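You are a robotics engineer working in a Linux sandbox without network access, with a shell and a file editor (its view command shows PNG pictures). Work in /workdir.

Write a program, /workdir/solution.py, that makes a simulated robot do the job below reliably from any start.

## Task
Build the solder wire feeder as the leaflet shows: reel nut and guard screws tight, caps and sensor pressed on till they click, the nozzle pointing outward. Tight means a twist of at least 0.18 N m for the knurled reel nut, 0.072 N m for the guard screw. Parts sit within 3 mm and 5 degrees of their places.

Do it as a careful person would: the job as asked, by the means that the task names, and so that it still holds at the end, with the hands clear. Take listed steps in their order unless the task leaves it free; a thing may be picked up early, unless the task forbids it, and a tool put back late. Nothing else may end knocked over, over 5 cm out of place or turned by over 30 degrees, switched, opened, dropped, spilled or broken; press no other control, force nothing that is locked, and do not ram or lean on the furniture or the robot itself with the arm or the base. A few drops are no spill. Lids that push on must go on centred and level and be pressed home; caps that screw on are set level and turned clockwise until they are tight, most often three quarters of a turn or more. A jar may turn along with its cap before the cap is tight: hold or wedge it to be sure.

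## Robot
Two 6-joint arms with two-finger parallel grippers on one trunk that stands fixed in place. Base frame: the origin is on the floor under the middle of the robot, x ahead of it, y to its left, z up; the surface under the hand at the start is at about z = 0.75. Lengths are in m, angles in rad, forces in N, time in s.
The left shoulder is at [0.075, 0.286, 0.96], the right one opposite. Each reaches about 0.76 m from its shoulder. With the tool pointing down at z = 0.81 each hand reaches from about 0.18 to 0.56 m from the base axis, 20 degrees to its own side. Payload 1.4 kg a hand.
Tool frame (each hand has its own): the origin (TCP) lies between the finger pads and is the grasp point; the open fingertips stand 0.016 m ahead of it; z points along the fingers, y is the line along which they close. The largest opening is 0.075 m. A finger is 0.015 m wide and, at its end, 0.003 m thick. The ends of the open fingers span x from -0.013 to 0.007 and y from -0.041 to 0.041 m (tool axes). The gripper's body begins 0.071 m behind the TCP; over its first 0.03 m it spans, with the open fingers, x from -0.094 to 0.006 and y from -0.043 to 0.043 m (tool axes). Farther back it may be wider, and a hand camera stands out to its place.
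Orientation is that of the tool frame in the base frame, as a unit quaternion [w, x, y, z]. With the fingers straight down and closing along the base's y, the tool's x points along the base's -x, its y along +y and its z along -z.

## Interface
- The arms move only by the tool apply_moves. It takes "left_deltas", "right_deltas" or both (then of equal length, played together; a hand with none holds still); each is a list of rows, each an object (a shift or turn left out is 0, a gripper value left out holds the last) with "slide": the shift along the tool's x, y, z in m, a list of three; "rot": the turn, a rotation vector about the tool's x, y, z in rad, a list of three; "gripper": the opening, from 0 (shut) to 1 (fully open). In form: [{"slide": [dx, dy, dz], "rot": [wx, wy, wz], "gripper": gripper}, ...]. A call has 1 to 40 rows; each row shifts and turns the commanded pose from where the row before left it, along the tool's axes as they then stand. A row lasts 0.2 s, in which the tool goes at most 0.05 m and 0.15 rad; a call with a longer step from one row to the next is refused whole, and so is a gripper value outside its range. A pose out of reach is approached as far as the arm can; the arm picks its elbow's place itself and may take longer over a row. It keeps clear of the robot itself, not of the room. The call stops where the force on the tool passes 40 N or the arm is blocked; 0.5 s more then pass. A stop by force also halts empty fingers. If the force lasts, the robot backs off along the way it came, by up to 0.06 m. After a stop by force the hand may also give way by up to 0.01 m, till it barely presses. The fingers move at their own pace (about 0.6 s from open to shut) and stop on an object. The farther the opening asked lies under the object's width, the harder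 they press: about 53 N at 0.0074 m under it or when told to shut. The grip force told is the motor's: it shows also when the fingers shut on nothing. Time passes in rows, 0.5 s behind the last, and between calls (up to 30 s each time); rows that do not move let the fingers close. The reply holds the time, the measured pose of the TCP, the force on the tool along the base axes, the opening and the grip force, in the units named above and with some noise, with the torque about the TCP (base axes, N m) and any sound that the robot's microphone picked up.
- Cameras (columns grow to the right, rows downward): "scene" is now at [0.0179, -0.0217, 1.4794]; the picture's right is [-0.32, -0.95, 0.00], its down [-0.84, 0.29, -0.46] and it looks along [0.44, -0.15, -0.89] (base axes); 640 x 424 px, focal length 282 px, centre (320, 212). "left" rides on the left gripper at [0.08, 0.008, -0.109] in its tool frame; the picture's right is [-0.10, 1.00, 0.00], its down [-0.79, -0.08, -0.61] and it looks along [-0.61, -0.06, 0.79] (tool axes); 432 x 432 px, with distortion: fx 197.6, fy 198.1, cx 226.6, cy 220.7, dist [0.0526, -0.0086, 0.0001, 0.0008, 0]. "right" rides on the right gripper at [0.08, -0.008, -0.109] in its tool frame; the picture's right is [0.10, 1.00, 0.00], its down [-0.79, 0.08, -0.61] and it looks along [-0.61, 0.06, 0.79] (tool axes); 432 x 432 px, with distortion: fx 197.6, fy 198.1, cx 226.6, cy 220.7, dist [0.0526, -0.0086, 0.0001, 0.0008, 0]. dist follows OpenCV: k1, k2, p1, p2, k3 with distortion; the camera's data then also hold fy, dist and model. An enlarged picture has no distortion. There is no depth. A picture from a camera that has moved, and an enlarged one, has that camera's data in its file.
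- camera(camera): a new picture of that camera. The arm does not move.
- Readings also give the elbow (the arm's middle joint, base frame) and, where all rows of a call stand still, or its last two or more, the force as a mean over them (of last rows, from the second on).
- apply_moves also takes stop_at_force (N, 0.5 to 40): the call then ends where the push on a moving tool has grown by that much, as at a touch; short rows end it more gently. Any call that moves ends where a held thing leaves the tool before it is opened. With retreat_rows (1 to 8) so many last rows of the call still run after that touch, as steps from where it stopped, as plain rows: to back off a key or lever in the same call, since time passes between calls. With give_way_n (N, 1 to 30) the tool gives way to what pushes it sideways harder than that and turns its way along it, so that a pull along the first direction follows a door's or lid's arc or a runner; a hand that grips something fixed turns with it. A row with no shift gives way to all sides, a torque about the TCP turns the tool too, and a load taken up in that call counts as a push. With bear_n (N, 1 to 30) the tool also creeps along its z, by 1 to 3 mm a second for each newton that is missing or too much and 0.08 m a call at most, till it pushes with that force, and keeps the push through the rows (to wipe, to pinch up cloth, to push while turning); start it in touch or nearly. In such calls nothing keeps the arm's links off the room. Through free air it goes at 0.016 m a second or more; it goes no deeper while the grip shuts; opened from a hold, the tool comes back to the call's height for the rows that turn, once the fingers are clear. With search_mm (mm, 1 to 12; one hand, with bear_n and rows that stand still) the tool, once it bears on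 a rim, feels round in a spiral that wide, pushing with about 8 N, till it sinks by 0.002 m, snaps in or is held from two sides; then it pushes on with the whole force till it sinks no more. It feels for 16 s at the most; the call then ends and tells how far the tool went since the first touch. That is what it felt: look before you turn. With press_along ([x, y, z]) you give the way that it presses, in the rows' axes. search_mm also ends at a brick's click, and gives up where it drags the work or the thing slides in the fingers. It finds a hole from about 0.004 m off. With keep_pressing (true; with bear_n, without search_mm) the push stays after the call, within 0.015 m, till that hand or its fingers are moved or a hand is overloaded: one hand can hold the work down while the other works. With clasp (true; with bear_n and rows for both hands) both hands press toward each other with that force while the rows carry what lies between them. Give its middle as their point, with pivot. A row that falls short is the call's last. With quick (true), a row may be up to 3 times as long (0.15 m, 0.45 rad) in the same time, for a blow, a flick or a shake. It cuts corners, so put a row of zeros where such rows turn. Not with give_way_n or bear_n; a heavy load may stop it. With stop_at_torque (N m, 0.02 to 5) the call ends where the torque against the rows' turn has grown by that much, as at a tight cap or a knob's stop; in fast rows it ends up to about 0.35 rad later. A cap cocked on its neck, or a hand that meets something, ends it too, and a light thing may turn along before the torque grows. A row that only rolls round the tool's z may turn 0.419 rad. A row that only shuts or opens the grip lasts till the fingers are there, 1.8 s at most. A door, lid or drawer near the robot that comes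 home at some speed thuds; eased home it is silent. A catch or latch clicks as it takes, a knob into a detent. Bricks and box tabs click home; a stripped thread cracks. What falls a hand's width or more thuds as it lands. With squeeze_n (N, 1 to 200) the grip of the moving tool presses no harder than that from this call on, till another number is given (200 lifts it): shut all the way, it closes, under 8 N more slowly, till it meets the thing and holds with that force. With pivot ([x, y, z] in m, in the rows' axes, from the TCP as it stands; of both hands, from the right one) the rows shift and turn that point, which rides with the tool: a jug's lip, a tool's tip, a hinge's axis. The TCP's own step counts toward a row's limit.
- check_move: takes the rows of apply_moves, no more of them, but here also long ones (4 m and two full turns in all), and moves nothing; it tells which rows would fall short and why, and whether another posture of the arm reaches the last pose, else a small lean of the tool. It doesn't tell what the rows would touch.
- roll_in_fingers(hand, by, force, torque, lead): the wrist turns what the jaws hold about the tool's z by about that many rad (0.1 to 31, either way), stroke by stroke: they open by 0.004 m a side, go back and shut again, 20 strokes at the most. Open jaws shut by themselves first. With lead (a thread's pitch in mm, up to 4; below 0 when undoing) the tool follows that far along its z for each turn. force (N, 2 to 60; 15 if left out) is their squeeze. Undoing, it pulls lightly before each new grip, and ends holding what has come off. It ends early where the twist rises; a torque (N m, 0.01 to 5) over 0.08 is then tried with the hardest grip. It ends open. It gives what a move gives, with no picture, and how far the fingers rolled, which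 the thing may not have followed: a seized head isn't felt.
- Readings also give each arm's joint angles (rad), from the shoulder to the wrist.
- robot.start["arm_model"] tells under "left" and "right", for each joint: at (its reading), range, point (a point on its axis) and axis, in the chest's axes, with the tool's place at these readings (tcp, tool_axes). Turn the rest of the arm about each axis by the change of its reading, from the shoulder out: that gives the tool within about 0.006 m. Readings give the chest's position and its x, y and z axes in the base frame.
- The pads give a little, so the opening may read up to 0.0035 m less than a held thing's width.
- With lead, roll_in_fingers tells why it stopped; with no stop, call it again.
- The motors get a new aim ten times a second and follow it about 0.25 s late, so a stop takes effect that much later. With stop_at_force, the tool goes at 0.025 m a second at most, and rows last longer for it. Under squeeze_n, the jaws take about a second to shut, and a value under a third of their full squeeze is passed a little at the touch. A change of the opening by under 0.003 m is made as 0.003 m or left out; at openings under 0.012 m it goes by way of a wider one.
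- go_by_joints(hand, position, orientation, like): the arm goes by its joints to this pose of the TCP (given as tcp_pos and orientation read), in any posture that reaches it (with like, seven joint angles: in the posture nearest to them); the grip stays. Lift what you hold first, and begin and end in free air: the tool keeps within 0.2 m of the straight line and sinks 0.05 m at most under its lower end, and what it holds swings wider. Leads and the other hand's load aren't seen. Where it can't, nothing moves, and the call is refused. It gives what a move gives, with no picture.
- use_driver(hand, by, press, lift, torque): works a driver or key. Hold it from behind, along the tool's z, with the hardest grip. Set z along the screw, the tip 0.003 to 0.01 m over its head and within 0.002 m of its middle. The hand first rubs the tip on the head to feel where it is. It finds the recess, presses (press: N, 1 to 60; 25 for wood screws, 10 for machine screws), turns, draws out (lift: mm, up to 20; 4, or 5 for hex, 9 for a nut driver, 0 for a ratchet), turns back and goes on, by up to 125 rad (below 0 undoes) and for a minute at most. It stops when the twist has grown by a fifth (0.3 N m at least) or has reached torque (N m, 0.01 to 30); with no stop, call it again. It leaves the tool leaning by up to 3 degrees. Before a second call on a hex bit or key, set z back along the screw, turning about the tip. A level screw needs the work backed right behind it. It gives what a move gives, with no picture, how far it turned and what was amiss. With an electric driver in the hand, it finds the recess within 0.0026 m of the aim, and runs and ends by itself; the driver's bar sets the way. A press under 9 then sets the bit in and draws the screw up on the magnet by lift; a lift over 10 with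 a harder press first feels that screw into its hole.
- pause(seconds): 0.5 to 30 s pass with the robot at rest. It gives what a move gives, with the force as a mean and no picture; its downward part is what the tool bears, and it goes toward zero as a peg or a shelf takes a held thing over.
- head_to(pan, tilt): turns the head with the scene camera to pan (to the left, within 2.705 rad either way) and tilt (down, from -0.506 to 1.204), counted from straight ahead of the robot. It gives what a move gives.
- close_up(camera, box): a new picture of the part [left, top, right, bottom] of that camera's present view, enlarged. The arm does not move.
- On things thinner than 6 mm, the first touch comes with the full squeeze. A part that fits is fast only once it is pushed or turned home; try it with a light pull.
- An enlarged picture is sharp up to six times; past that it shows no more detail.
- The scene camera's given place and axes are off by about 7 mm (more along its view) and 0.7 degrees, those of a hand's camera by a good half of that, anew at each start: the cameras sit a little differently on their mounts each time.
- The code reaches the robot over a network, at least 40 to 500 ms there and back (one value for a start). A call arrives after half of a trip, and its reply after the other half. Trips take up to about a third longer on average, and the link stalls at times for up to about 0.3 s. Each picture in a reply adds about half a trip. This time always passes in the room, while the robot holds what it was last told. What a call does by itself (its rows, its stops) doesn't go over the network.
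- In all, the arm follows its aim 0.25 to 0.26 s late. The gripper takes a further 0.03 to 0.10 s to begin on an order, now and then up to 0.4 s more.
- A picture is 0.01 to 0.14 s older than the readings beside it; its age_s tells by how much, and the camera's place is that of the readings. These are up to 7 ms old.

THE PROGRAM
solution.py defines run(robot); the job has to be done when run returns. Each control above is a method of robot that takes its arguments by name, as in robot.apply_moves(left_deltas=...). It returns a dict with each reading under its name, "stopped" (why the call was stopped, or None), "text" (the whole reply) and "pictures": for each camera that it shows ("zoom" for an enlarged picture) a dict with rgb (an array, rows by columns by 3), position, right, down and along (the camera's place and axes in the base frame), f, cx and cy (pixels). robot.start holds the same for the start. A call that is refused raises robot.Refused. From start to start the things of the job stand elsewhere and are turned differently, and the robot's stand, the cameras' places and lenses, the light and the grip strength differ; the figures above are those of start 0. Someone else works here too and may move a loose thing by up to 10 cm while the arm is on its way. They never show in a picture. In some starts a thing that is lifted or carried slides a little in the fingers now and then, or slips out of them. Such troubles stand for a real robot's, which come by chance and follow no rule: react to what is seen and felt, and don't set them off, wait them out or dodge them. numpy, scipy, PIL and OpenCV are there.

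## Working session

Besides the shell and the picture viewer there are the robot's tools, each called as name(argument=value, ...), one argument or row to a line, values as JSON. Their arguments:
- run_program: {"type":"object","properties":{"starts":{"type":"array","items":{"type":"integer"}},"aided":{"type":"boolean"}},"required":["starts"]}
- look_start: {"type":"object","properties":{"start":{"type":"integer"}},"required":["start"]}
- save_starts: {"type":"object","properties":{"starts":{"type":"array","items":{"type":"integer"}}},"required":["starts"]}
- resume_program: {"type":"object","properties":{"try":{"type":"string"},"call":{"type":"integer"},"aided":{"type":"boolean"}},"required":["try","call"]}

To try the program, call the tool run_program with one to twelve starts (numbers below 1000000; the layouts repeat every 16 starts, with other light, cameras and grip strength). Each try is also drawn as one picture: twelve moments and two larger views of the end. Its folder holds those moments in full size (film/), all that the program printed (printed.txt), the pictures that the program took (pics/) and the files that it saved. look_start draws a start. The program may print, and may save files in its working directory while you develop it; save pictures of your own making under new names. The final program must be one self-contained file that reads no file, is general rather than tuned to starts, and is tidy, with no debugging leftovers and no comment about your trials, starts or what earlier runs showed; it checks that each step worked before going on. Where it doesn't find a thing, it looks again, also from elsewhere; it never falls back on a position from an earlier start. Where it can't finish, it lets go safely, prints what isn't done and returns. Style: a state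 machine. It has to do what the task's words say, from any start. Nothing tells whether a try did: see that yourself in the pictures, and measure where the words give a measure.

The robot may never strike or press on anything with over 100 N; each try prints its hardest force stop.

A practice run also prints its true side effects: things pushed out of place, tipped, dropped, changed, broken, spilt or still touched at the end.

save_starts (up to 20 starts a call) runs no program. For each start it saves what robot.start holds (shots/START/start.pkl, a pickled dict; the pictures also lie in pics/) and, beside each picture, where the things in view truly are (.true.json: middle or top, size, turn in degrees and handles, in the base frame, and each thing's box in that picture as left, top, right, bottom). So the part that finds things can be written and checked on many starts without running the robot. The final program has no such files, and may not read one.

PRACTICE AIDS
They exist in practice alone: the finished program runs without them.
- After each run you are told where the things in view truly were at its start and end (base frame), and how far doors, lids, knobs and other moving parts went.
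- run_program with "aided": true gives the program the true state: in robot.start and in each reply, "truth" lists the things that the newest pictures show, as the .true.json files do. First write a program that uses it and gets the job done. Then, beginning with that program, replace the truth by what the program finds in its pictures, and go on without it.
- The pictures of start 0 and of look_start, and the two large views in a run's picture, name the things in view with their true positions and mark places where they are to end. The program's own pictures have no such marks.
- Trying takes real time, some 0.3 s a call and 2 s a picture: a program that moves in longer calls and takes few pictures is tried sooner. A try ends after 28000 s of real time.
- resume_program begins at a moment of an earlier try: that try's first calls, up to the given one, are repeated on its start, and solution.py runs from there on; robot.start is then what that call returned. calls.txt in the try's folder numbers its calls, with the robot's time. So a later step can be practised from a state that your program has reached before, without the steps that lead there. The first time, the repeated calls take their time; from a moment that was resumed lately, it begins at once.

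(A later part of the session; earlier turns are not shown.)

```bash
cd /workdir && cat src/d_models.py src/e_find.py
```

```text
# ---------------------------------------------------------------- the kit (mm)

DECK = 46
SPINDLE, CONNECTOR, INLET_POCKET, NOZZLE_POCKET = (-76, 0), (-24, 0), (10, 0), (84, 0)
ROUND_SHAFT, HEX_SHAFT = (46, -12.3), (46, 12.3)
POSTS = (46, -36), (46, 36)


def chassis_shape():
    solids = [np.vstack([rectangle(230, 96, DECK - 0.8, corner=5), rectangle(228.4, 94.4, DECK, corner=4.2)]),
              cylinder(28, DECK, DECK + 2, SPINDLE), cylinder(16, DECK, DECK + 54.5, SPINDLE, 1),
              cylinder(8, DECK + 52.5, DECK + 66, SPINDLE, 1), block(7.7, 13.6, DECK, DECK + 8, CONNECTOR, 0.8)]
    marks = [rectangle(16.2, 24.2, DECK, at) for at in (INLET_POCKET, NOZZLE_POCKET)]
    marks.append(circle(6, DECK + 66.01, SPINDLE))
    for shaft, post in zip((ROUND_SHAFT, HEX_SHAFT), POSTS):
        solids += [cylinder(14, DECK, DECK + 4, shaft), cylinder(7, DECK, DECK + 23.5, shaft, 1),
                   np.vstack([circle(10, DECK, post), cylinder(10, DECK, DECK + 32.5, post, 1)])]
        marks += [circle(5.3, DECK + 32.5, post), circle(5, DECK + 23.5, shaft)]
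    return Shape(solids, marks, [block(226, 92, 0, DECK - 2)], spacing=1.5)


def finger_shape(side):
    """One finger in the tool frame, with the jaws shut."""
    seam = [(-30.1, 0.7, -10.8), (4.8, 0.7, -10.8), (5.2, 2, -10.8), (5.2, 7.7, -10.8), (-26.1, 5.7, -10.8)]
    tip = [(4.8, -0.1, 16), (-5.5, -0.1, 16), (5.1, 1.3, 16.7), (5.1, 2.9, 16.7), (-5.5, 2.9, 16.1), (-18.5, 0.3, 4.2)]
    root = [(-52.7, 1.6, -40), (4.8, 1.6, -40), (5.2, 2.9, -40), (5.2, 19.8, -40), (-48.7, 13.8, -40)]
    return [np.array(seam + end) * (1, side, 1) + (3.7, 0, -1.5) for end in (tip, root)]


@lru_cache(64)
def jaws_shape(width):
    """The fingers at an opening in mm; their bases and the gripper's body only hide things."""
    bases = [np.vstack([rectangle(72, 18, -40, (-28, side * (width / 2 + 11))),
                        rectangle(72, 38, -56, (-28, side * (width / 2 + 19))),
                        rectangle(72, 60, -71, (-28, side * (width / 2 + 5)))]) for side in (1, -1)]
    shape = Shape([solid + (0, side * width / 2, 0) for side in (1, -1) for solid in finger_shape(side)],
                  hidden=bases + [block(102, 90, -110, -60, (-43, 0))], spacing=0.7)
    shape.keep((abs(shape.point[:, 2] + 12.3 * MM) > 1e-6) & (shape.point[:, 2] > -34 * MM))
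    return shape


# Seen from the side, the fingers' rounded outline lies this far from where the hand's camera takes them to be.
PROFILE_SHIFT = shift(1.1 * MM, 0, 0.7 * MM)


def ring_shape(diameter, height, bevel, *rims):
    marks = [circle(rim, height) for rim in rims] + [circle(rim, 0)[::-1] for rim in rims]
    return Shape([cylinder(diameter, 0, height, bevel=bevel)], marks)


def along_x(points, z):
    """Points given about the z axis, laid along a level axis at that height."""
    return apply(shift(0, 0, z) @ ry(pi / 2), points)


CHASSIS = chassis_shape()
DECK_PLATE = Shape([block(230, 96, DECK - 1, DECK)], spacing=3)
TOOL_STAND = Shape([block(70, 191, 0, 71, (0, -42)), block(42, 42, 117, 226, (0, 0), 4, 6),
                    cylinder(29, 95, 197, (0, -83), 5, 16), block(33, 83, 0, 20, (-100, -7), 1.5),
                    block(22, 111, 0, 2, (-100, -7))], spacing=2.5)


def upright(frame):
    return frame[2, 2] > 0.9


ROUND = 24
X, Y = np.eye(3)[:2]


class Kind:
    """A kind of part, upright on its origin.

    colour: typical log ratios of green to red, green to blue and brightness, against the bench's.
    folds: in how many turned places it looks and works the same.
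    holds: the line along which the fingers close (None for any diameter), the width there and the place that
    comes 5 mm behind the fingertips; the best first.
    rests: which of its axes may point up when it lies about, the usual one first.
    tilt_cost: how much it matters that the hand is upright when it is fitted."""

    def __init__(self, name, shape, colour, folds, holds, rests=(UP, X), tilt_cost=2.0):
        self.name, self.shape, self.colour, self.folds = name, shape, np.array(colour), folds
        self.holds = [(axis, width * MM, np.array(place) * MM) for axis, width, place in holds]
        self.ups, self.tilt_cost = [unit(np.array(up, float)) for up in rests], tilt_cost
        self.rests = [self.resting(up) for up in self.ups]

    def yaws(self, frame):
        """The turns to try when looking for it in that rest."""
        return radians(np.arange(0, 360 / self.folds - 4 if upright(frame) else 360, 6 if self.shape.radius > 0.05 else 12))

    def mismatch(self, colour):
        """How far a colour is from this kind's; about 1 is usual."""
        spread = (0.09, 0.09, 0.3) + 0.2 * abs(self.colour - (-0.47, -0.11, 0)) * (1, 1, 0)
        return norm((colour - self.colour) / spread)

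    def resting(self, up):
        """Its pose when it lies over the origin with that axis up."""
        frame = pose(turn_onto(up, UP)) @ shift(*-self.shape.middle)
        return shift(0, 0, -apply(frame, self.shape.cloud)[:, 2].min()) @ frame

    def nearest_turn(self, frame, other):
        """Of the poses that look the same as this one, that nearest to the other."""
        turn = frame[:3, :3].T @ other[:3, :3]
        spin = np.arctan2(turn[1, 0] - turn[0, 1], turn[0, 0] + turn[1, 1]) * (abs(frame[2, 2]) > 0.9)
        return frame @ rz(spin if self.folds == ROUND else spin - wrap(spin, 2 * pi / self.folds))

    def closings(self, up):
        """The holds, with their ranks, whose fingers close level when it lies in that rest."""
        diameters = apply(rz(radians(np.arange(0, 180, 15))), X) if abs(up[2]) > 0.9 else [unit(np.cross(up, UP))]
        return [(rank, line, width, place) for rank, (axis, width, place) in enumerate(self.holds)
                for line in (diameters if axis is None else [axis]) if abs(line @ up) < 0.25]

    def steadiness(self, up, axis):
        """How far it can lean about a level axis in that rest and still fall back."""
        rest = self.resting(up)
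        cloud = apply(rest, self.shape.cloud)
        foot = cloud[cloud[:, 2] < 0.3 * MM] @ np.cross(axis, UP)
        return np.arctan2(np.ptp(foot) / 2, apply(rest, self.shape.middle)[2])

    def rests_from(self, up):
        """The known rest nearest to that one, and those that it may be turned into on the way to upright."""
        now = max(self.ups, key=lambda other: other @ up)
        return [now] + [other for other in self.ups if other[2] > now[2] + 0.1]


def ring(name, shape, colour, depth, folds=ROUND, **more):
    diameter = (shape.high - shape.low)[0] / MM
    return Kind(name, shape, colour, folds, [(None, diameter, (0, 0, depth))], **more)


DISC = ring("brake disc", ring_shape(40.2, 8, 0.4, 18), (-0.83, 0.21, -0.13), 6.8)
COLLAR = ring("collar", ring_shape(32.2, 10, 0.6, 18), (-0.78, -0.78, 0), 7.2)
NUT = ring("reel nut", Shape([cylinder(27.6, 2, 15, bevel=0.5), cylinder(22, 0, 2)],
                             [circle(10.3, 15), circle(26.9, 15), circle(10.3, 0)[::-1]]), (-0.48, -0.15, -0.85), 9)
PINCH_ROLLER = ring("pinch roller", ring_shape(24, 12, 0.8, 9, 14.7), (-1.2, -0.05, -0.24), 7.5)
DRIVE_ROLLER = ring("drive roller", Shape([cylinder(23.7, 0, 12, bevel=0.3)], [
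    circle(11.8, 12, sides=6), circle(23.05, 12), circle(11.8, 0, sides=6)[::-1]]), (-0.63, 0.75, 0), 7.5, 6)
REEL = ring("reel", Shape([cylinder(56, 34, 36, bevel=0.3), cylinder(56, 0, 2, bevel=0.3), cylinder(47.5, 2, 34)],
                          [circle(18.2, 36), circle(18.2, 0)[::-1]]), (-0.48, -0.09, 0.7), 33)
CAP = ring("roller cap", Shape([np.vstack([circle(12.6, 0), circle(13.2, 0.3), circle(13.2, 8.9), circle(10.8, 10.1)])],
                               [circle(10.8, 10.1), circle(8.5, 0)[::-1]], spacing=0.7),
           (-0.47, -0.11, 0.58), 7.5, rests=(UP, X, -UP))
INLET = Kind("inlet guide", Shape([block(14, 22, 0, 28, bevel=1, corner=1)],
                                  [along_x(circle(diameter, side * 7)[::side], 18)
                                   for diameter, side in product((7, 2.2), (1, -1))], boxes=1), (-0.68, 1.25, 0), 2,
             [(X, 14, (0, 0, 19)), (Y, 22, (0, 0, 19)), (UP, 28, (0, 0, 14))], (UP, X, Y, -UP))
NOZZLE = Kind("nozzle", Shape([block(14, 22, 0, 28, bevel=1, corner=1),
                               along_x(np.vstack([circle(5.1, 10, sides=16), circle(2.4, 30, sides=16)]), 18)],
                              hidden=[along_x(cylinder(9, 7, 10, sides=6), 18)], boxes=1), (-0.44, -0.12, -0.62), 1,
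              [(Y, 22, (0, 0, 19)), (UP, 28, (0, 0, 14)), (X, 14, (0, 0, 28.5)), (X, 14, (0, 0, 6))],
              (UP, (-0.6, 0, 0.8), X, Y, -Y, (-0.35, 0, -0.94), -UP))
SENSOR = Kind("sensor", Shape([block(16, 28, 0, 11, bevel=0.7, corner=0.7)] +
                              [block(16, 10, 11, 22, (0, y), 1, 1) for y in (9, -9)],
                              [circle(3.2, 22.2, (0, y)) for y in (9, -9)], boxes=3), (-0.46, -0.14, 0.23), 2,
              [(X, 16, (0, 0, 11)), (Y, 28, (0, 0, 11)), (UP, 22, (0, 0, 11))], (X, UP, Y, -UP))
GUARD = Kind("guard", Shape([block(46, 92, 0, 8, bevel=0.3, corner=4.7)],
                            [rectangle(28, 44.4, 8), rectangle(28, 44.4, 0)[::-1]] +
                            [circle(5.4, 8, (0, y)) for y in (36, -36)] +
                            [circle(11, 0, (0, y))[::-1] for y in (36, -36)]), (-1.0, 0.72, 0.04), 2,
             [(X, 46, (0, 0, 7)), (Y, 23.8, (0, 34.1, 7)), (Y, 23.8, (0, -34.1, 7))], (UP, X, -UP))
SCREW = Kind("guard screw", Shape([np.vstack([circle(d, z, sides=16) for d, z in ((9.1, 12), (9.1, 14.9), (7.4, 16))]),
                                   np.vstack([circle(3.3, 0), circle(4.9, 0.9), circle(4.9, 12)])],
                                  [circle(7.4, 16), circle(5.9, 16)], spacing=0.5,
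                                  ridges=[circle(4.9, z, sides=16) for z in np.arange(1.4, 11.5, 0.4)]), (-0.36, -0.09, 0.06), ROUND,
             [(None, 9, (0, 0, 14.6)), (UP, 16.5, (0, 0, 8))], [(1, 0, 0.2), -UP], tilt_cost=0.6)
SCREW_CORE = Shape([cylinder(7.3, 12, 15.6, sides=16), cylinder(3.3, 0.2, 12, sides=16)], spacing=5)


class Step:
    """A part's place on the chassis. Heights are those of its foot, in mm over the deck.

    It meets the chassis at entry, where it may be off by play, is let go at release and ends at seat: by itself,
    pressed till it clicks, or turned down a thread of that pitch to that torque with the fingertips just over floor."""

    def __init__(self, kind, at, entry, seat, play=1.8, clicks=False, release=None, floor=0, pitch=0.0, torque=0.0,
                 squeeze=0):
        self.kind, self.at, self.clicks, self.torque, self.squeeze = kind, at, clicks, torque, squeeze
        self.entry, self.seat, self.play, self.floor, self.pitch = np.multiply((entry, seat, play, floor, pitch), MM)
        self.release = self.seat if release is None else release * MM
        self.shallow = self.entry - self.release < 3.5 * MM
        self.rise = (66 * MM if at == SPINDLE else self.entry) - self.release + 0.012 + min(kind.shape.high[0], 0.014)

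    def place(self, chassis, height):
        return chassis @ shift(*np.multiply((*self.at, DECK), MM)) @ shift(z=height)

    def goals(self, chassis):
        return self.place(chassis, self.release) @ rz(np.arange(self.kind.folds) * 2 * pi / self.kind.folds)


GUARD_PLATE = Step(GUARD, (46, 0), 32.5, 30, 1.0)
SCREWS = [Step(SCREW, post, 38, 26, 1.1, release=34, floor=38, pitch=0.8, torque=0.12, squeeze=25) for post in POSTS]
REEL_NUT = Step(NUT, SPINDLE, 66, 56, 1.2, release=63, floor=65, pitch=1.25, torque=0.3, squeeze=15)
# The leaflet's order. A threaded part comes up twice: to be set on and to be tightened.
STEPS = [Step(PINCH_ROLLER, ROUND_SHAFT, 23.5, 4), Step(DRIVE_ROLLER, HEX_SHAFT, 23.5, 4, 1.2),
         Step(CAP, ROUND_SHAFT, 23.5, 16.5, 1.3, clicks=True), Step(CAP, HEX_SHAFT, 23.5, 16.5, 1.3, clicks=True),
         Step(SENSOR, CONNECTOR, 8, 0, 1.0, clicks=True), Step(INLET, INLET_POCKET, 0, -8),
         Step(NOZZLE, NOZZLE_POCKET, 0, -8), GUARD_PLATE, *SCREWS, *SCREWS,
         Step(DISC, SPINDLE, 54.5, 2), Step(REEL, SPINDLE, 54.5, 10), Step(COLLAR, SPINDLE, 54.5, 46),
         REEL_NUT, REEL_NUT]
# ---------------------------------------------------------------- finding things

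def sweep(view, shape, frame, yaws, span, others=()):
    """The places near a pose where a shape matches at each of some turns about its origin, best first."""
    found = [slide_match(view, shape, turned(frame, rz(yaw), frame[:3, 3]), others, span) for yaw in yaws]
    return [frame for frame, _ in sorted(found, key=lambda match: -match[1])]


def best_fit(view, shape, guesses, leeway, span, others=(), reach=10):
    fits = []
    for guess in guesses:
        start, _ = slide_match(view, shape, guess, others, span)
        rough = Fit([view], shape, start, leeway, others, reach=reach)
        fits.append(Fit([view], shape, rough.pose, leeway, others, expected=start, reach=4))
    return max(fits, key=lambda fit: fit.quality)


SURVEY_LEEWAY = (0.02, 0.02, 0.012, 0.012, 0.012, 0.1)


def find_chassis(coarse, fine, level, shape, others, before=None):
    """The chassis anywhere on the bench; if it was seen before, it is still about the same way round."""
    middle = coarse.on_level(coarse.size / 2, level)
    plates = sweep(coarse, DECK_PLATE, shift(*middle), radians(np.arange(0, 180, 3)), 0.65)[:2]
    guesses = [plate @ rz(yaw) for plate in plates for yaw in (0, pi)]
    if before is not None:
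        guesses = [before] + [guess for guess in guesses if gap(guess, before)[1] < pi / 2]
    return best_fit(fine, shape, guesses, SURVEY_LEEWAY, 0.01, others)


def find_tool_stand(coarse, fine, level):
    yellow = blobs((coarse.tints[..., 1] > 0.9) & (coarse.tints[..., 0] > -0.4), 100)
    if not yellow:
        return None
    driver = coarse.on_level(yellow[0].mean(0), level + 0.17) - 0.17 * UP
    guesses = sweep(coarse, TOOL_STAND, shift(*driver), radians(np.arange(0, 360, 5)), 0.04)[:2]
    return best_fit(fine, TOOL_STAND, guesses, SURVEY_LEEWAY, 0.01)


def bench_outline(view, level):
    """The corners of the convex part of the bench top that this view shows."""
    patches = blobs(grown(grown(view.green, -3), 3), 0.03 * view.green.size)
    return view.on_level(cv2.convexHull(np.vstack(patches))[:, 0], level)


def overlap(one, other):
    """The outline of what two convex outlines on one level share."""
    _, corners = cv2.intersectConvexConvex(np.float32(one[:, :2]), np.float32(other[:, :2]))
    return one if corners is None else np.c_[corners[:, 0], np.full(len(corners), one[0, 2])]


def colour_of(view, inside):
    """The tints of the pixels inside that aren't bench, against those of the bench around them."""
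    own, around = inside & ~view.green, view.green & ~inside
    if own.sum() < 6 or around.sum() < 6:
        return None
    return np.median(view.tints[own], axis=0) - np.median(view.tints[around], axis=0)


def likeness(view, kind, fit, others, leniency):
    """How well a part lying on the bench in the fitted pose explains the picture, from 0 to 1."""
    part, mm = [(kind.shape, fit.pose)], view.scale(fit.pose[:3, 3]) * MM
    inside, known = view.mask(part, -0.4 * mm), view.mask(others, 1.5 * mm)
    ring = view.mask(part, 3.5 * mm) & ~view.mask(part, 1.5 * mm) & ~known
    if (inside & ~known).sum() > 0.25 * inside.sum():
        inside &= ~known
    colour = colour_of(view, inside)
    if colour is None or not ring.any():
        return 0.0
    filled = min(1.0, (~view.green[inside]).mean() / 0.65)
    shown = min(1.0, fit.length / (view.outline(kind.shape, fit.pose)[3].sum() + 1) / 0.5)
    return fit.quality * filled * shown * view.green[ring].mean() / (1 + (kind.mismatch(colour) / leniency) ** 4)


def best_cover(view, image, stencil_of, frame, span, axis, turns, toll=0.0):
    """A screw, shifted across the line of sight and turned about an axis, where its stencil covers most of an image."""
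    middle = apply(frame, SCREW.shape.middle)
    mm, pixel = view.scale(middle) * MM, view.pixel(middle)
    low = np.int32(pixel - 14 * mm)
    near = View(dict(rgb=np.zeros((int(28 * mm),) * 2), f=view.f, cx=0.5, cy=0.5), view.camera)
    near.centre = view.centre - low
    column, row = np.meshgrid(*map(np.arange, view.size))
    allowed = np.hypot(column - pixel[0], row - pixel[1]) < span / MM * mm + 1

    def match(turn):
        start = turned(frame, pose(rot(turn * axis)), middle)
        score = cv2.filter2D(np.float32(image), -1, stencil_of(near, start), anchor=(np.int32(pixel) - low).tolist(),
                             borderType=cv2.BORDER_CONSTANT)
        _, best, _, place = cv2.minMaxLoc(np.float32(score * allowed))
        return best - toll * turn ** 2, turn, shift(*view.camera[:3, :2] @ (place - np.int32(pixel)) / mm * MM) @ start

    best = max(map(match, radians(turns)), key=lambda one: one[0])
    for step in radians((7, 3.5, 1.7)):
        best = max(best, match(best[1] - step), match(best[1] + step), key=lambda one: one[0])
    return best[0], best[2]


def fit_screw(view, frame, span, others):
    """A screw's sides mirror the bench, so its grey core is matched instead of its edges: its likeness and pose."""
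    mm = view.scale(frame[:3, 3]) * MM

    def stencil_of(near, place):
        core, whole = near.mask([(SCREW_CORE, place)]), near.mask([(SCREW.shape, place)])
        return (core + 0.3 * (whole & ~core) - 1.2 * (grown(whole, 3 * mm) & ~grown(whole, 0.6 * mm))) / core.sum()

    wood = view.tints[..., 1] > 0.2 + (np.median(view.tints[view.green][:, 1]) if view.green.any() else 0.1)
    grey = cv2.GaussianBlur((1 - view.greenness) * ~wood * ~view.mask(others, mm), (0, 0), 0.3 * mm)
    return best_cover(view, grey, stencil_of, frame, span, UP, np.arange(0, 360, 15) if abs(frame[2, 2]) < 0.9 else [0])


def fit_profile(view, expected, jaws, tool):
    """The pose of a held screw that is seen against the bench along the closing line, or None."""
    fingers = best_fit(view, jaws, [tool], (0.006,) * 3 + (0.03,) * 3, 0.018, reach=8)
    view.camera = tool @ PROFILE_SHIFT @ inv(fingers.pose) @ view.camera
    mm = view.scale(tool[:3, 3]) * MM
    beside = ~view.mask([(jaws, tool @ PROFILE_SHIFT)], 0.6 * mm)
    _, frame = best_cover(view, (0.65 - view.greenness) * beside, lambda near, place: near.mask([(SCREW.shape, place)]) / mm ** 2,
                          expected, 0.008, tool[:3, 1], np.arange(-45, 46, 9), 3)
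    inside, around = (view.mask([(SCREW.shape, frame)], grow * mm) & beside for grow in (0, 4))
    shown, stray = (inside & ~view.green).sum() / mm ** 2, (around & ~inside & ~view.green).sum() / mm ** 2
    print("   profile %.2f" % fingers.quality, shown, stray, delta(frame, expected, np.zeros(3), tool[:3, :3]))
    return frame if fingers.quality > 0.55 and shown > 6 + 2 * stray else None


def fit_lying(view, kind, frame, span, others, leniency=3):
    """A part near that pose on the bench, at whatever turn: its likeness, with that leniency on colour, and pose."""
    middle, level = apply(frame, kind.shape.middle), apply(frame, kind.shape.cloud)[:, 2].min()
    half = (kind.shape.radius + span + 0.008) * view.scale(middle)
    view = view.cut(view.pixel(middle) - half, view.pixel(middle) + half)
    if kind is SCREW:
        score, place = fit_screw(view, frame, span, others)
        return score, standing(view.eye, kind.shape, place, level)
    matches = [slide_match(view, kind.shape, turned(frame, rz(yaw), middle), others, span) for yaw in kind.yaws(frame)]
    likeliest = [match for match, _ in sorted(matches, key=lambda one: -one[1])[:3]]
    leeway = (0.01, 0.01, 0.003, 0.008, 0.008, 1e-4 if kind.folds == ROUND and upright(frame) else 0.2)
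    reach, fits = np.clip(1.5 * MM * view.scale(middle), 3, 10), []
    for guess in [standing(view.eye, kind.shape, match, level) for match in likeliest] + [likeliest[0], matches[0][0]]:
        start, _ = slide_match(view, kind.shape, guess, others, 0.002)
        expected = standing(view.eye, kind.shape, start, level)
        rough = Fit([view], kind.shape, start, leeway, others, expected, reach=reach)
        fits.append(Fit([view], kind.shape, rough.pose, leeway, others, expected, reach=4))
    fit = max(fits, key=lambda one: one.merit)
    return likeness(view, kind, fit, others, leniency), fit.pose


def fit_held(view, kind, expected, tool, others):
    """A part between the fingers: near where it is expected, or wherever it has slid or swung to."""
    def refined(start, slide, swing):
        skew = 0.06 if kind is SCREW else 0.008
        leeway = (slide, 0.0005, slide, skew, swing, 0.05 if kind.folds == 6 else skew)
        rough = Fit([view], kind.shape, start, leeway, others, axes=tool[:3, :3], reach=14)
        fit = Fit([view], kind.shape, rough.pose, leeway, others, start, tool[:3, :3], reach=4)
        return fit.quality + slide_match(view, kind.shape, fit.pose, others, 0.0)[1], fit

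    pads, across = apply(tool, (0, 0, 0.01)), tool[:3, 1]
    askew = np.cross(across, expected[:3, 2])
    swung = [turned(expected, pose(rot(swing * across + skew * askew)), pads)
             for skew in radians((0, 7, -7)[:3 if kind is SCREW else 1]) for swing in radians(np.arange(-40, 41, 8))]
    matches = [slide_match(view, kind.shape, frame, others, 0.008, across) for frame in swung]
    plain = [refined(frame, 0.002, 0.02) for frame in (expected, matches[5][0])]
    slid = [refined(frame, 0.004, 0.1) for frame, _ in sorted(matches, key=lambda one: -one[1])[:3]]
    toll = 1.0 if kind is SCREW else 0.5
    slid = [(worth - 0.08 - toll * abs(rotvec(fit.pose @ inv(expected)) @ across), fit) for worth, fit in slid]
    _, fit = max(plain + slid, key=lambda one: one[0])
    fit.pose = expected @ kind.nearest_turn(inv(expected) @ fit.pose, np.eye(4))
    return fit


def fit_in_place(view, step, frame, others):
    """The part of a step near that pose: too high or too low, or, if it is the guard, rocked on its posts."""
    shape, fits = step.kind.shape, []
    starts = [shift(z=rise * MM) @ frame for rise in range(-6 if step.pitch else 0, 11, 2)]
    leeway = (0.0007, 0.0007, 0.004, 0.02, 0.02, 0.03)
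    if step is GUARD_PLATE:
        starts += [frame @ turned(np.eye(4), ry(side * angle), (side * 4 * MM, 0, 2.5 * MM))
                   for side, angle in product((1, -1), radians(np.arange(4, 33, 4)))]
        leeway = (0.0007, 0.0007, 0.001, 0.02, 0.05, 0.03)
    for start in sorted(starts, key=lambda start: -slide_match(view, shape, start, others, 0.0015)[1])[:3]:
        rough = Fit([view], shape, start, leeway, others, axes=frame[:3, :3], reach=12)
        fits.append(Fit([view], shape, rough.pose, leeway, others, start, frame[:3, :3], reach=4))
    return max(fits, key=lambda fit: fit.quality)


def grounded(shape, frame, level):
    """That pose, raised or lowered till the shape stands on that level."""
    return shift(z=level - apply(frame, shape.cloud)[:, 2].min()) @ frame


def standing(eye, shape, frame, level):
    """That pose, slid along the line of sight till the shape stands on that level."""
    ray = apply(frame, shape.middle) - eye
    return shift(*ray * (level - apply(frame, shape.cloud)[:, 2].min()) / min(ray[2], -0.01)) @ frame


def tempered(eye, shape, fitted, expected, doubt):
    """A fitted pose, slid along the line of sight toward an expected one: a small thing's size tells its distance badly."""
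    ray, miss = apply(fitted, shape.middle) - eye, apply(expected, shape.middle) - apply(fitted, shape.middle)
    blur, way = norm(ray) * 0.1 * MM / shape.radius, unit(ray)
    doubt += 0.6 * norm(np.cross(miss, way))
    return shift(*way * (miss @ way) * blur ** 2 / (blur ** 2 + doubt ** 2)) @ fitted


def within_reach(point):
    return min(norm(point[:2] - shoulder(side)[:2]) for side in (1, -1)) < 0.72 and abs(point[1]) < 0.68


def find_parts(view, kinds, bench, others):
    """The parts of these kinds on the bench outline, as (likeness, kind, pose), and the mask of what is left."""
    level, found, others, tried = bench[0, 2], [], list(others), set()
    mm = view.scale(view.on_level(view.size / 2, level)) * MM
    for _ in range(2):
        left = view.cover([bench], -1.5 * mm) & ~view.green & ~view.mask(others, 2 * mm)
        for patch in blobs(left, 12 * mm ** 2):
            if patch.tobytes() in tried or np.ptp(patch, axis=0).max() > 150 * mm or not within_reach(
                    view.on_level(patch.mean(0), level)):
                continue
            tried.add(patch.tobytes())
            best = max(readings_of(view, kinds, patch, level, others), key=lambda one: one[0], default=(0,))
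            if best[0] > 0.4:
                found.append(best)
                others.append((best[1].shape, best[2], 0.0))
    return sorted(found, key=lambda one: -one[0]), left & ~view.mask(others, 2 * mm)


def readings_of(view, kinds, patch, level, others):
    """What a patch in the picture may be."""
    low, high = patch.min(0), patch.max(0)
    near = view.cut(low - 25, high + 25)
    inside = cv2.fillPoly(np.zeros(near.green.shape, np.uint8), [np.int32(patch + near.centre - view.centre)], 1)
    colour = colour_of(near, inside > 0)
    for kind in kinds:
        if colour is None or kind.mismatch(colour) > 4:
            continue
        for rank, rest in enumerate(kind.rests):
            height = apply(rest, kind.shape.middle)[2]
            frame = shift(*view.on_level((low + high) / 2, level + height) - apply(rest, kind.shape.middle)) @ rest
            size = cv2.contourArea(cv2.convexHull(np.float32(view.pixel(apply(frame, kind.shape.cloud)))))
            if 0.2 < inside.sum() / size < 2.5:
                span = abs(norm(high - low) / 2 / view.scale(frame[:3, 3]) - kind.shape.radius) + 0.005
                score, place = fit_lying(view, kind, frame, span, others)
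                yield score - 0.08 * (rank > 0), kind, place
                if score > 0.7:
                    break
```

```bash
cd /workdir && cat src/f_arm.py src/g_room.py
```

```text
# ---------------------------------------------------------------- the arms

SIDES = {"right": 1, "left": -1}
LIMITS = np.array([(-1.2, 2.2), (-1.535, 2.059), (0.42, 3.054), (-1.535, 1.535), (0.035, 3.106), (-2.059, 2.059)])
PARKED = np.array([-1.0, 0.0, 1.65, 1.45, pi / 2, -0.5])
UPPER_ARM, FOREARM, WRIST_DROP, WRIST = 0.264, (0.245, 0, 0.06), 0.074, (-0.044, 0, -0.1663)
DOWN = ry(pi)
FULLY_OPEN = 0.075
ROW_SLIDE, ROW_TURN, MOST_ROWS = 0.049, 0.148, 40
STILL = [{}, {}]
FLEX = 0.18 * MM


def shoulder(side):
    return np.array([0.06, -side * 0.3, 0.96])


def links(side, joints):
    """The poses of the forearm, of the wrist's first link and of the tool."""
    q = np.moveaxis(joints, -1, 0)
    forearm = shift(*shoulder(side)) @ rz(side * q[0]) @ shift(0.02) @ ry(q[1]) @ shift(z=UPPER_ARM) @ ry(q[2] - pi / 2)
    wrist = forearm @ shift(*FOREARM) @ ry(q[3] - pi / 2)
    tool = wrist @ shift(z=-WRIST_DROP) @ rx(side * (pi / 2 - q[4])) @ rz(-side * q[5]) @ shift(*WRIST) @ DOWN
    return forearm, wrist, tool


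def forward(side, joints):
    return links(side, joints)[2]


def inverse(side, tools):
    """Joint angles for tool poses; a pose out of reach gives angles beyond the limits."""
    wrist = apply(tools, WRIST) - shoulder(side)
    swing, fore = heading(wrist), norm(FOREARM)
    m = rz(-swing) @ tools @ DOWN
    pitch = np.arctan2(m[..., 0, 2], m[..., 2, 2])
    out = norm(wrist[..., :2], axis=-1) - 0.02 + WRIST_DROP * sin(pitch)
    up = wrist[..., 2] + WRIST_DROP * cos(pitch)
    span = np.hypot(out, up).clip(0.02, UPPER_ARM + fore - 1e-6)
    lift = np.arctan2(out, up) - np.arccos((UPPER_ARM ** 2 + span ** 2 - fore ** 2) / (2 * UPPER_ARM * span))
    elbow = (np.arccos((span ** 2 - UPPER_ARM ** 2 - fore ** 2) / (2 * UPPER_ARM * fore))
             + np.arctan2(FOREARM[2], FOREARM[0]))
    return np.stack([side * swing, lift, elbow, pitch - lift - elbow + pi,
                     pi / 2 + side * np.arcsin(m[..., 1, 2].clip(-1, 1)),
                     -side * np.arctan2(m[..., 1, 0], m[..., 1, 1])], -1)


def slack(joints):
    """How far each joint is from its nearer limit."""
    return np.minimum(joints - LIMITS[:, 0], LIMITS[:, 1] - joints)


def pointing(azimuth, tilt):
    """The tool with its jaws closing level and its fingers tilted from straight down toward that azimuth."""
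    return rz(azimuth) @ ry(-tilt) @ DOWN


def small_pose(values):
    return pose(rot(values[3:]), values[:3])


def camera_pose(picture):
    axes = np.array([picture["right"], picture["down"], picture["along"]]).T
    return pose(Rotation.from_matrix(axes).as_matrix(), picture["position"])


class Stuck(Exception):
    """The job can't go on."""


class Link:
    """The robot and the latest of each of its readings."""

    def __init__(self, robot):
        self.robot, self.reply, self.clicks = robot, robot.start, 0

    def __call__(self, control, **arguments):
        try:
            reply = getattr(self.robot, control)(**arguments)
        except self.robot.Refused as refusal:
            raise Stuck(f"the robot refused {control}: {refusal}") from None
        self.reply = {**self.reply, **reply}
        self.clicks += any(line.startswith("heard") and ("snap" in line or "click" in line)
                           for line in reply["text"].splitlines())
        return reply


class Arm:
    """One arm. Poses are those of the real tool: the readings, corrected by offsets of the joints and the tool."""

    def __init__(self, link, name, calibration):
        self.link, self.name, self.side, self.calibration = link, name, SIDES[name], calibration
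        self.lens = {key: value for key, value in link.reply["pictures"][name].items() if key != "rgb"}
        self.mount = inv(self.read) @ camera_pose(self.lens)
        self.aim, self.holding, self.held, self.doubt = self.read, None, None, 0.0

    def reading(self, what):
        return np.array(self.link.reply[f"{self.name}_{what}"])

    @property
    def offsets(self):
        return self.calibration.state[self.calibration.share(self.name)]

    @property
    def read(self):
        return pose(Rotation.from_quat(np.roll(self.reading("orientation"), -1)).as_matrix(), self.reading("tcp_pos"))

    @property
    def joints(self):
        return inverse(self.side, self.read)

    @property
    def width(self):
        return float(self.reading("gripper_width"))

    @property
    def tool(self):
        return self.tool_at(self.joints)

    @property
    def aimed(self):
        return self.tool_at(inverse(self.side, self.aim))

    @property
    def push(self):
        """How hard the hand bears down."""
        return self.reading("ft_force")[2]

    def tool_at(self, joints, offsets=None):
        offsets = self.offsets if offsets is None else offsets
        return forward(self.side, joints + offsets[:6]) @ small_pose(offsets[6:])

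    def solve(self, tools):
        return inverse(self.side, tools @ inv(small_pose(self.offsets[6:]))) - self.offsets[:6]

    def nearest(self, tools):
        return self.solve(tools).clip(LIMITS[:, 0] + 0.01, LIMITS[:, 1] - 0.01)

    def jaws(self, margin=0.5 * MM):
        return jaws_shape(round(self.width / MM)), self.tool, margin

    def in_hand(self):
        """The jaws and what they hold, as things that hide others."""
        return [self.jaws(1.5 * MM)] + ([(self.holding.shape, self.tool @ self.held, MM)] if self.holding else [])

    def line(self, start, end):
        """The joint angles along the straight way between two poses."""
        return self.nearest(np.array([blend(start, end, share) for share in np.linspace(0, 1, 12)]))

    def rows(self, legs, pace=1.0):
        """Rows along legs of joint angles, eased at the ends of each; the aim moves on with them."""
        rows = []
        for leg in legs:
            poses = forward(self.side, leg)
            effort = np.cumsum([0] + [max(np.divide(gap(a, b), (ROW_SLIDE, ROW_TURN))) + 1e-9
                                      for a, b in zip(poses, poses[1:])])
            speed = np.ones(int(effort[-1] / (0.96 * pace) + 2.25))
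            speed[[0, -1]] = 0.45, 0.3
            marks = np.cumsum(speed) / speed.sum() * effort[-1]
            for goal in forward(self.side, np.array([np.interp(marks, effort, q) for q in leg.T]).T):
                count, start = int(max(np.divide(gap(self.aim, goal), (ROW_SLIDE, ROW_TURN)))) + 1, self.aim
                for k in range(count):
                    step = inv(self.aim) @ blend(start, goal, (k + 1) / count)
                    rows.append({"slide": step[:3, 3].tolist(), "rot": rotvec(step).tolist()})
                    self.aim = self.aim @ step
        return rows

    def play(self, rows, trust=0.3, **options):
        """Send rows; true if nothing hindered them. The aim is then drawn toward the readings by the share trust."""
        for first in range(0, len(rows), MOST_ROWS):
            reply = self.link("apply_moves", **{self.name + "_deltas": rows[first:first + MOST_ROWS]}, **options)
            if reply["stopped"]:
                self.aim = self.read
                return False
            if "out of reach" in reply["text"] or "leant on" in reply["text"]:
                for row in reversed(rows[first + MOST_ROWS:]):
                    self.aim = self.aim @ inv(pose(rot(row.get("rot", (0, 0, 0))), row.get("slide", 0)))
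                return False
        self.trust(trust)
        return True

    def trust(self, share):
        """Take that share of the gap between aim and readings for the soft joints' doing, to be made up from now on."""
        self.aim = pose(blend(self.aim, self.read, share / 3)[:3, :3], blend(self.aim, self.read, share)[:3, 3])

    def travel(self, legs, opening=None, pace=1.0):
        rows = self.rows(legs, pace)
        if opening is not None:
            rows[0]["gripper"] = min(opening / FULLY_OPEN, 1.0)
        return self.play(rows + STILL)

    def glide(self, goal, pace=0.6, trust=0.3):
        return self.play(self.rows([self.line(self.aimed, goal)], pace) + STILL, trust)

    def settle(self, goal, across, upward, tries=3):
        """Go to a pose in free air and correct what the soft joints leave; true if it got near."""
        for _ in range(tries):
            if not self.glide(goal):
                return False
            miss = self.tool[:3, 3] - goal[:3, 3]
            if norm(miss[:2]) < across and abs(miss[2]) < upward:
                return True
            self.trust(0.45)
        return norm(miss[:2]) < across + 2 * MM and abs(miss[2]) < upward + 2.5 * MM

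    def press(self, force, rows=5):
        """Bear straight down with that force; the aim follows the hand."""
        down = unit((forward(self.side, self.solve(shift(z=-0.005) @ self.tool)) - self.read)[:3, 3])
        if self.play([{}] * rows, 0.0, bear_n=force, press_along=(down @ self.aim[:3, :3]).tolist()):
            self.aim = shift(*down * ((self.read - self.aim)[:3, 3] @ down + MM)) @ self.aim

    def touch_down(self):
        """Go down till the hand rests lightly on something; the height of the fingertips there."""
        self.press(4, 8)
        return apply(self.tool, fingers(self.width, FINGERTIP))[:, 2].min()

    def is_held_down(self):
        """Whether a light pull upward meets resistance; if that is unclear, it pulls a little farther."""
        start = shift(z=FLEX * self.push) @ self.tool
        for rise in (5 * MM, 9 * MM):
            self.glide(shift(z=rise) @ start, 0.1, 0.0)
            resistance = 2 * (start[2, 3] + rise - self.tool[2, 3]) / MM - self.push
            print("  pull", start[2, 3] + rise - self.tool[2, 3], self.reading("ft_force"), "%.1f" % resistance)
            if not 5 < resistance < 12:
                break
        self.glide(start, 0.1, 0.0)
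        return resistance >= 12

    def grip(self, opening, **options):
        self.play([{"gripper": float(np.clip(opening / FULLY_OPEN, 0, 1))}], 0.0, **options)
        return self.width

    def look(self, points, border=0.0):
        """An enlarged picture of these points and a border round them."""
        seen = apply(inv(self.tool @ self.mount), points)
        flat = seen[:, :2] / seen[:, 2:].clip(0.02)
        pixels = flat * (1 + self.lens["dist"][0] * (flat ** 2).sum(1, keepdims=True).clip(0, 2)) * self.lens["f"]
        pixels = (pixels + (self.lens["cx"], self.lens["cy"])).clip(0, 432)
        half = int(np.clip(np.ptp(pixels, axis=0).max() / 2 + border * self.lens["f"] / seen[:, 2].mean(), 36, 200))
        u, v = np.clip((pixels.min(0) + pixels.max(0)) / 2, half, 432 - half).astype(int).tolist()
        picture = self.link("close_up", camera=self.name, box=[u - half, v - half, u + half, v + half])["pictures"]["zoom"]
        return View(picture, self.tool @ self.mount)

    def find_camera(self):
        """Work out how the camera sits from how it sees the open fingers."""
        views = [self.look(apply(self.tool, [(0, side * self.width / 2, -0.005)]), 0.03) for side in (1, -1)]
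        jaws, tool, _ = self.jaws()
        start = blend(*(slide_match(view, jaws, tool, (), 0.008)[0] for view in views), 0.5)
        for reach in (14, 5):
            fit = Fit(views, jaws, start, (0.004,) * 3 + (0.006,) * 3, expected=tool, reach=reach)
            start = fit.pose
        if fit.quality > 0.4:
            self.mount = inv(fit.pose) @ tool @ self.mount
        return fit.quality > 0.4


class Calibration:
    """A Kalman filter over both arms' offsets, the bench's level and the place of the chassis."""

    ARM_DOUBT = np.r_[radians([1.2, 0.7, 0.7, 2, 2, 2]), [0.003] * 3, [0.008] * 3]
    PLAY = np.r_[[0.0006] * 3, [0.0035] * 3]

    def __init__(self):
        self.state = np.r_[np.zeros(24), 0.75, 0, 0, 0]
        self.doubt = np.diag(np.r_[self.ARM_DOUBT, self.ARM_DOUBT, 0.003, 0, 0, 0] ** 2)

    @staticmethod
    def share(name):
        return slice(0, 12) if name == "right" else slice(12, 24)

    @property
    def level(self):
        return self.state[24]

    def chassis(self, state=None):
        level, x, y, yaw = (self.state if state is None else state)[24:]
        return shift(x, y, level) @ rz(yaw)

    def place_chassis(self, frame, distance, angle):
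        self.state[25:] = *frame[:2, 3], heading(frame[:, 0])
        self.loosen(distance, angle)

    def loosen(self, distance, angle):
        self.doubt[25:, 25:] += np.diag(np.square([distance, distance, angle]))

    def learn(self, arm, fit):
        """Take in a fit of the chassis to a picture from where the arm stands."""
        joints, seen, share = arm.joints, inv(arm.tool) @ fit.pose, self.share(arm.name)

        def miss(state):
            one, two = arm.tool_at(joints, state[share]) @ seen, self.chassis(state)
            return np.r_[apply(one, CHASSIS.middle) - apply(two, CHASSIS.middle), rotvec(one @ inv(two))]

        now = miss(self.state)
        slope = np.array([miss(self.state + step) - now for step in 1e-5 * np.eye(len(self.state))]).T / 1e-5
        play = slope[:, share][:, 6:] * self.PLAY
        noise = play @ play.T + 4 * fit.doubt
        moved = now @ np.linalg.solve(slope @ self.doubt @ slope.T + noise, now) > 25
        self.loosen(*((0.03, 0.2) if moved else (0.0002, 0.001)))
        gain = self.doubt @ slope.T @ inv(slope @ self.doubt @ slope.T + noise)
        self.state -= gain @ now
        self.doubt -= gain @ slope @ self.doubt
        self.doubt = (self.doubt + self.doubt.T) / 2


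# ---------------------------------------------------------------- keeping clear

def finger_points():
    """Points on the two faces of the finger on the +y side, with the jaws shut."""
    points = []
    for z in (16, 13, 9, 4, -1, -6, -11, -17, -23, -29, -35, -41, -48, -56):
        back = np.interp(z, (-56, -40, -11, 4, 16), (-64, -51, -28, -16.5, -3.3))
        thick = np.interp(z, (-56, -40, -11, 16), (38, 20, 8, 3))
        points += [(x, y, z) for x in np.linspace(back, 7.4, int((7.4 - back) / 6.5) + 2) for y in (0, thick)]
    return np.array(points) * MM


def box_points(low, high):
    """Points on the faces of a box."""
    grid = np.stack(np.meshgrid(*(np.linspace(a, b, int((b - a) / 17) + 2) for a, b in zip(low, high))), -1)
    points = grid.reshape(-1, 3)
    return points[((points == low) | (points == high)).any(1)] * MM


FINGER = finger_points()
FINGERTIP = FINGER[FINGER[:, 2] > 15 * MM]
BODY = np.vstack([box_points((-90, -40, -105), (4, 40, -71)), box_points((-90, -40, -52), (-60, 40, -52)),
                  box_points((-72, -28, -240), (-16, 28, -120)), box_points((76, -20, -135), (110, 20, -104)),
                  box_points((10, -10, -135), (70, 10, -135))])
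WRIST_MOTOR = np.vstack([along_x(circle(74, x, sides=10), -74) for x in (45, 65, 85, 105)]) * MM
UNDERSIDE = np.vstack([circle(100, 0, sides=8), circle(70, -35, sides=6), (0, 0, -50)]) * MM
LINE_OF_SIGHT = np.linspace((10, 0, -12), (70, 0, -110), 14) * MM
TRUNK = Shape([block(390, 880, 0, 118, (-30, 0)), block(240, 500, 0, 700, (-120, 0))] +
              [cylinder(112, 0, 270, (60, y), sides=12) for y in (300, -300)], spacing=200)
TRUNK_POSE = shift(z=0.75)


def fingers(opening, points=FINGER):
    return np.vstack([(points + (0, opening / 2, 0)) * (1, side, 1) for side in (1, -1)])


def limb_points(arm, joints):
    """Points on the undersides of the wrist and of the front of the forearm."""
    forearm, wrist, _ = links(arm.side, joints)
    middles = np.concatenate([apply(forearm, np.outer((0.4, 0.6, 0.8, 1), FOREARM)),
                              apply(wrist, np.outer((0.5, 1), -WRIST_DROP * UP))], -2)
    undersides = (middles[..., None, :] + UNDERSIDE).reshape(len(joints), 6 * len(UNDERSIDE), 3)
    return np.hstack([undersides, apply(wrist, WRIST_MOTOR)])


def slabs_of(things):
    """Each solid of each thing as its outline from above and the height of its top."""
    solids = [apply(frame, solid) for shape, frame, *_ in things for solid in shape.corners]
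    return [(cv2.convexHull(np.float32(solid[:, :2]))[:, 0], solid[:, 2].max()) for solid in solids]


def slabs_of_clutter(view, mask, level):
    """Unknown patches in a picture, taken for heaps with steep sides."""
    mm = view.scale(view.on_level(view.size / 2, level)) * MM
    mask = grown(grown(mask, -3 * mm), 3 * mm)
    inside = cv2.distanceTransform(np.uint8(mask), cv2.DIST_L2, 3) / mm
    depths = 0, 5, 10, 20, 35, 55, 80, 110, 140
    return [(view.on_level(line[::3], level)[:, :2], level + 2.2 * upper * MM)
            for depth, upper in zip(depths, depths[1:]) for line in blobs(inside > depth, 20)]


class Relief:
    """How high things stand, on grids that widen them by 1, 3, 6, 12 and 24 mm."""

    CORNER, EXTENT = np.array([-0.1, -0.85]), np.array([1.1, 1.6])
    CELLS = {1: MM, 3: MM, 6: 2 * MM, 12: 4 * MM, 24: 8 * MM}

    def __init__(self, level, slabs):
        self.level, self.layers = level, {}
        for margin, cell in self.CELLS.items():
            heights = np.full(np.int32(self.EXTENT / cell), level + (margin > 6) * 4 * MM, np.float32)
            for outline, top in sorted(slabs, key=lambda slab: slab[1]):
                cv2.fillPoly(heights, [np.int32((outline - self.CORNER) / cell)[:, ::-1]], float(top + margin * MM / 2))
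            self.layers[margin] = cv2.dilate(heights, disc(round(margin * MM / cell)))

    def height(self, points, margin):
        layer = self.layers[margin]
        i, j = (((points[..., k] - self.CORNER[k]) / self.CELLS[margin]).astype(np.int32).clip(0, layer.shape[k] - 1)
                for k in (0, 1))
        return layer[i, j]

    def hit(self, points, margin):
        """For each cloud of points, whether one of them is within that margin of something."""
        return (self.height(points, margin) > points[..., 2]).any(-1)

    def crowding(self, tools, opening):
        """What it costs to have the gripper at each pose: nothing in the open, endless in a collision."""
        cost = np.zeros(len(tools))
        for points, tolls in ((BODY, {6: np.inf, 12: 2.0, 24: 0.3}), (fingers(opening), {1: np.inf, 3: 1.0, 6: 0.3}),
                              (LINE_OF_SIGHT, {1: 2.0})):
            for chosen in np.array_split(np.flatnonzero(cost < np.inf), len(tools) // 1000 + 1):
                cloud = apply(np.float32(tools[chosen]), points)
                for margin, toll in tolls.items():
                    cost[chosen] += np.where(self.hit(cloud, margin), toll, 0)
        return cost

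    def cost(self, arm, tools, opening, rise):
        """What it costs that arm to come down to each pose from that much above it."""
        flat = tools.reshape(-1, 4, 4)
        cost = np.maximum(strain(arm, flat), strain(arm, shift(z=rise) @ flat))
        reached = cost < np.inf
        cost[reached] += self.crowding(flat[reached], opening)
        clear = cost < np.inf
        limbs = limb_points(arm, arm.solve(flat[clear]))
        cost[clear] += np.where(self.hit(limbs, 12), np.inf, self.hit(limbs, 24))
        return cost.reshape(tools.shape[:-2])

    def roomy(self, tool, opening):
        """That opening, made wider if the fingers stay well clear of everything at that pose."""
        wider = np.minimum(opening + np.array([10, 5]) * MM, FULLY_OPEN)
        return next((one for one in wider if not self.hit(apply(shift(z=4 * MM) @ tool, fingers(one)), 6)), opening)

    def route(self, arm, goal, opening):
        """Legs of joint angles to the goal's: up, across and down, no higher and no farther drawn in than needed."""
        ends, best = np.array([arm.joints, goal]), (np.inf, None)
        load = apply(arm.held, arm.holding.shape.point[::5]) if arm.holding else np.zeros((0, 3))
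        hand = np.vstack([fingers(opening), load])
        drawn_in = np.c_[ends[:, 0], [PARKED[1:5]] * 2, ends[:, 5]]
        for stops, height in product(([], [1], [0], [0, 1]), self.level + np.array([0, 0.06, 0.085, 0.11, 0.14, 0.17, 0.2])):
            up, down = (ascent(arm, end, height) for end in ends)
            corners = [up[-1], *drawn_in[stops], down[-1]]
            across = np.vstack([np.linspace(a, b, 30) for a, b in zip(corners, corners[1:])])
            legs, hits = [up, across, down[::-1]], 0
            for leg, margins in zip(legs, ((1, 6, 6), (12, 24, 24), (1, 6, 6))):
                tools = arm.tool_at(leg)
                for points, margin in zip((apply(tools, hand), apply(tools, BODY), limb_points(arm, leg)), margins):
                    hits += self.hit(points, margin).sum() + 20 * self.hit(points, 1).sum()
            best = min(best, (hits, [leg for leg in legs if np.ptp(leg, axis=0).max() > 0.015] or legs[1:2]),
                       key=lambda one: one[0])
            if not hits:
                break
        return best[1]


def ascent(arm, joints, height):
    """Joint angles on the way straight up from these toward that height, as far as the elbow stays bent."""
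    tool = arm.tool_at(joints)
    way = arm.line(tool, shift(z=max(height - tool[2, 3], 0)) @ tool)
    way[0] = joints
    return way[way[:, 2] >= min(joints[2], 0.6)]


def strain(arm, tools):
    """What it costs an arm to hold each pose: more near its limits and on the far side, endless beyond them."""
    room = slack(arm.solve(tools))
    cost = np.exp(-room.clip(0) / (0.1, 0.1, 0.2, 0.06, 0.3, 0.15)) @ (1, 1, 3, 1, 1, 1)
    return np.where(room.min(-1) > 0.03, cost + 4 * (arm.side * tools[..., 1, 3]).clip(0), np.inf)
```

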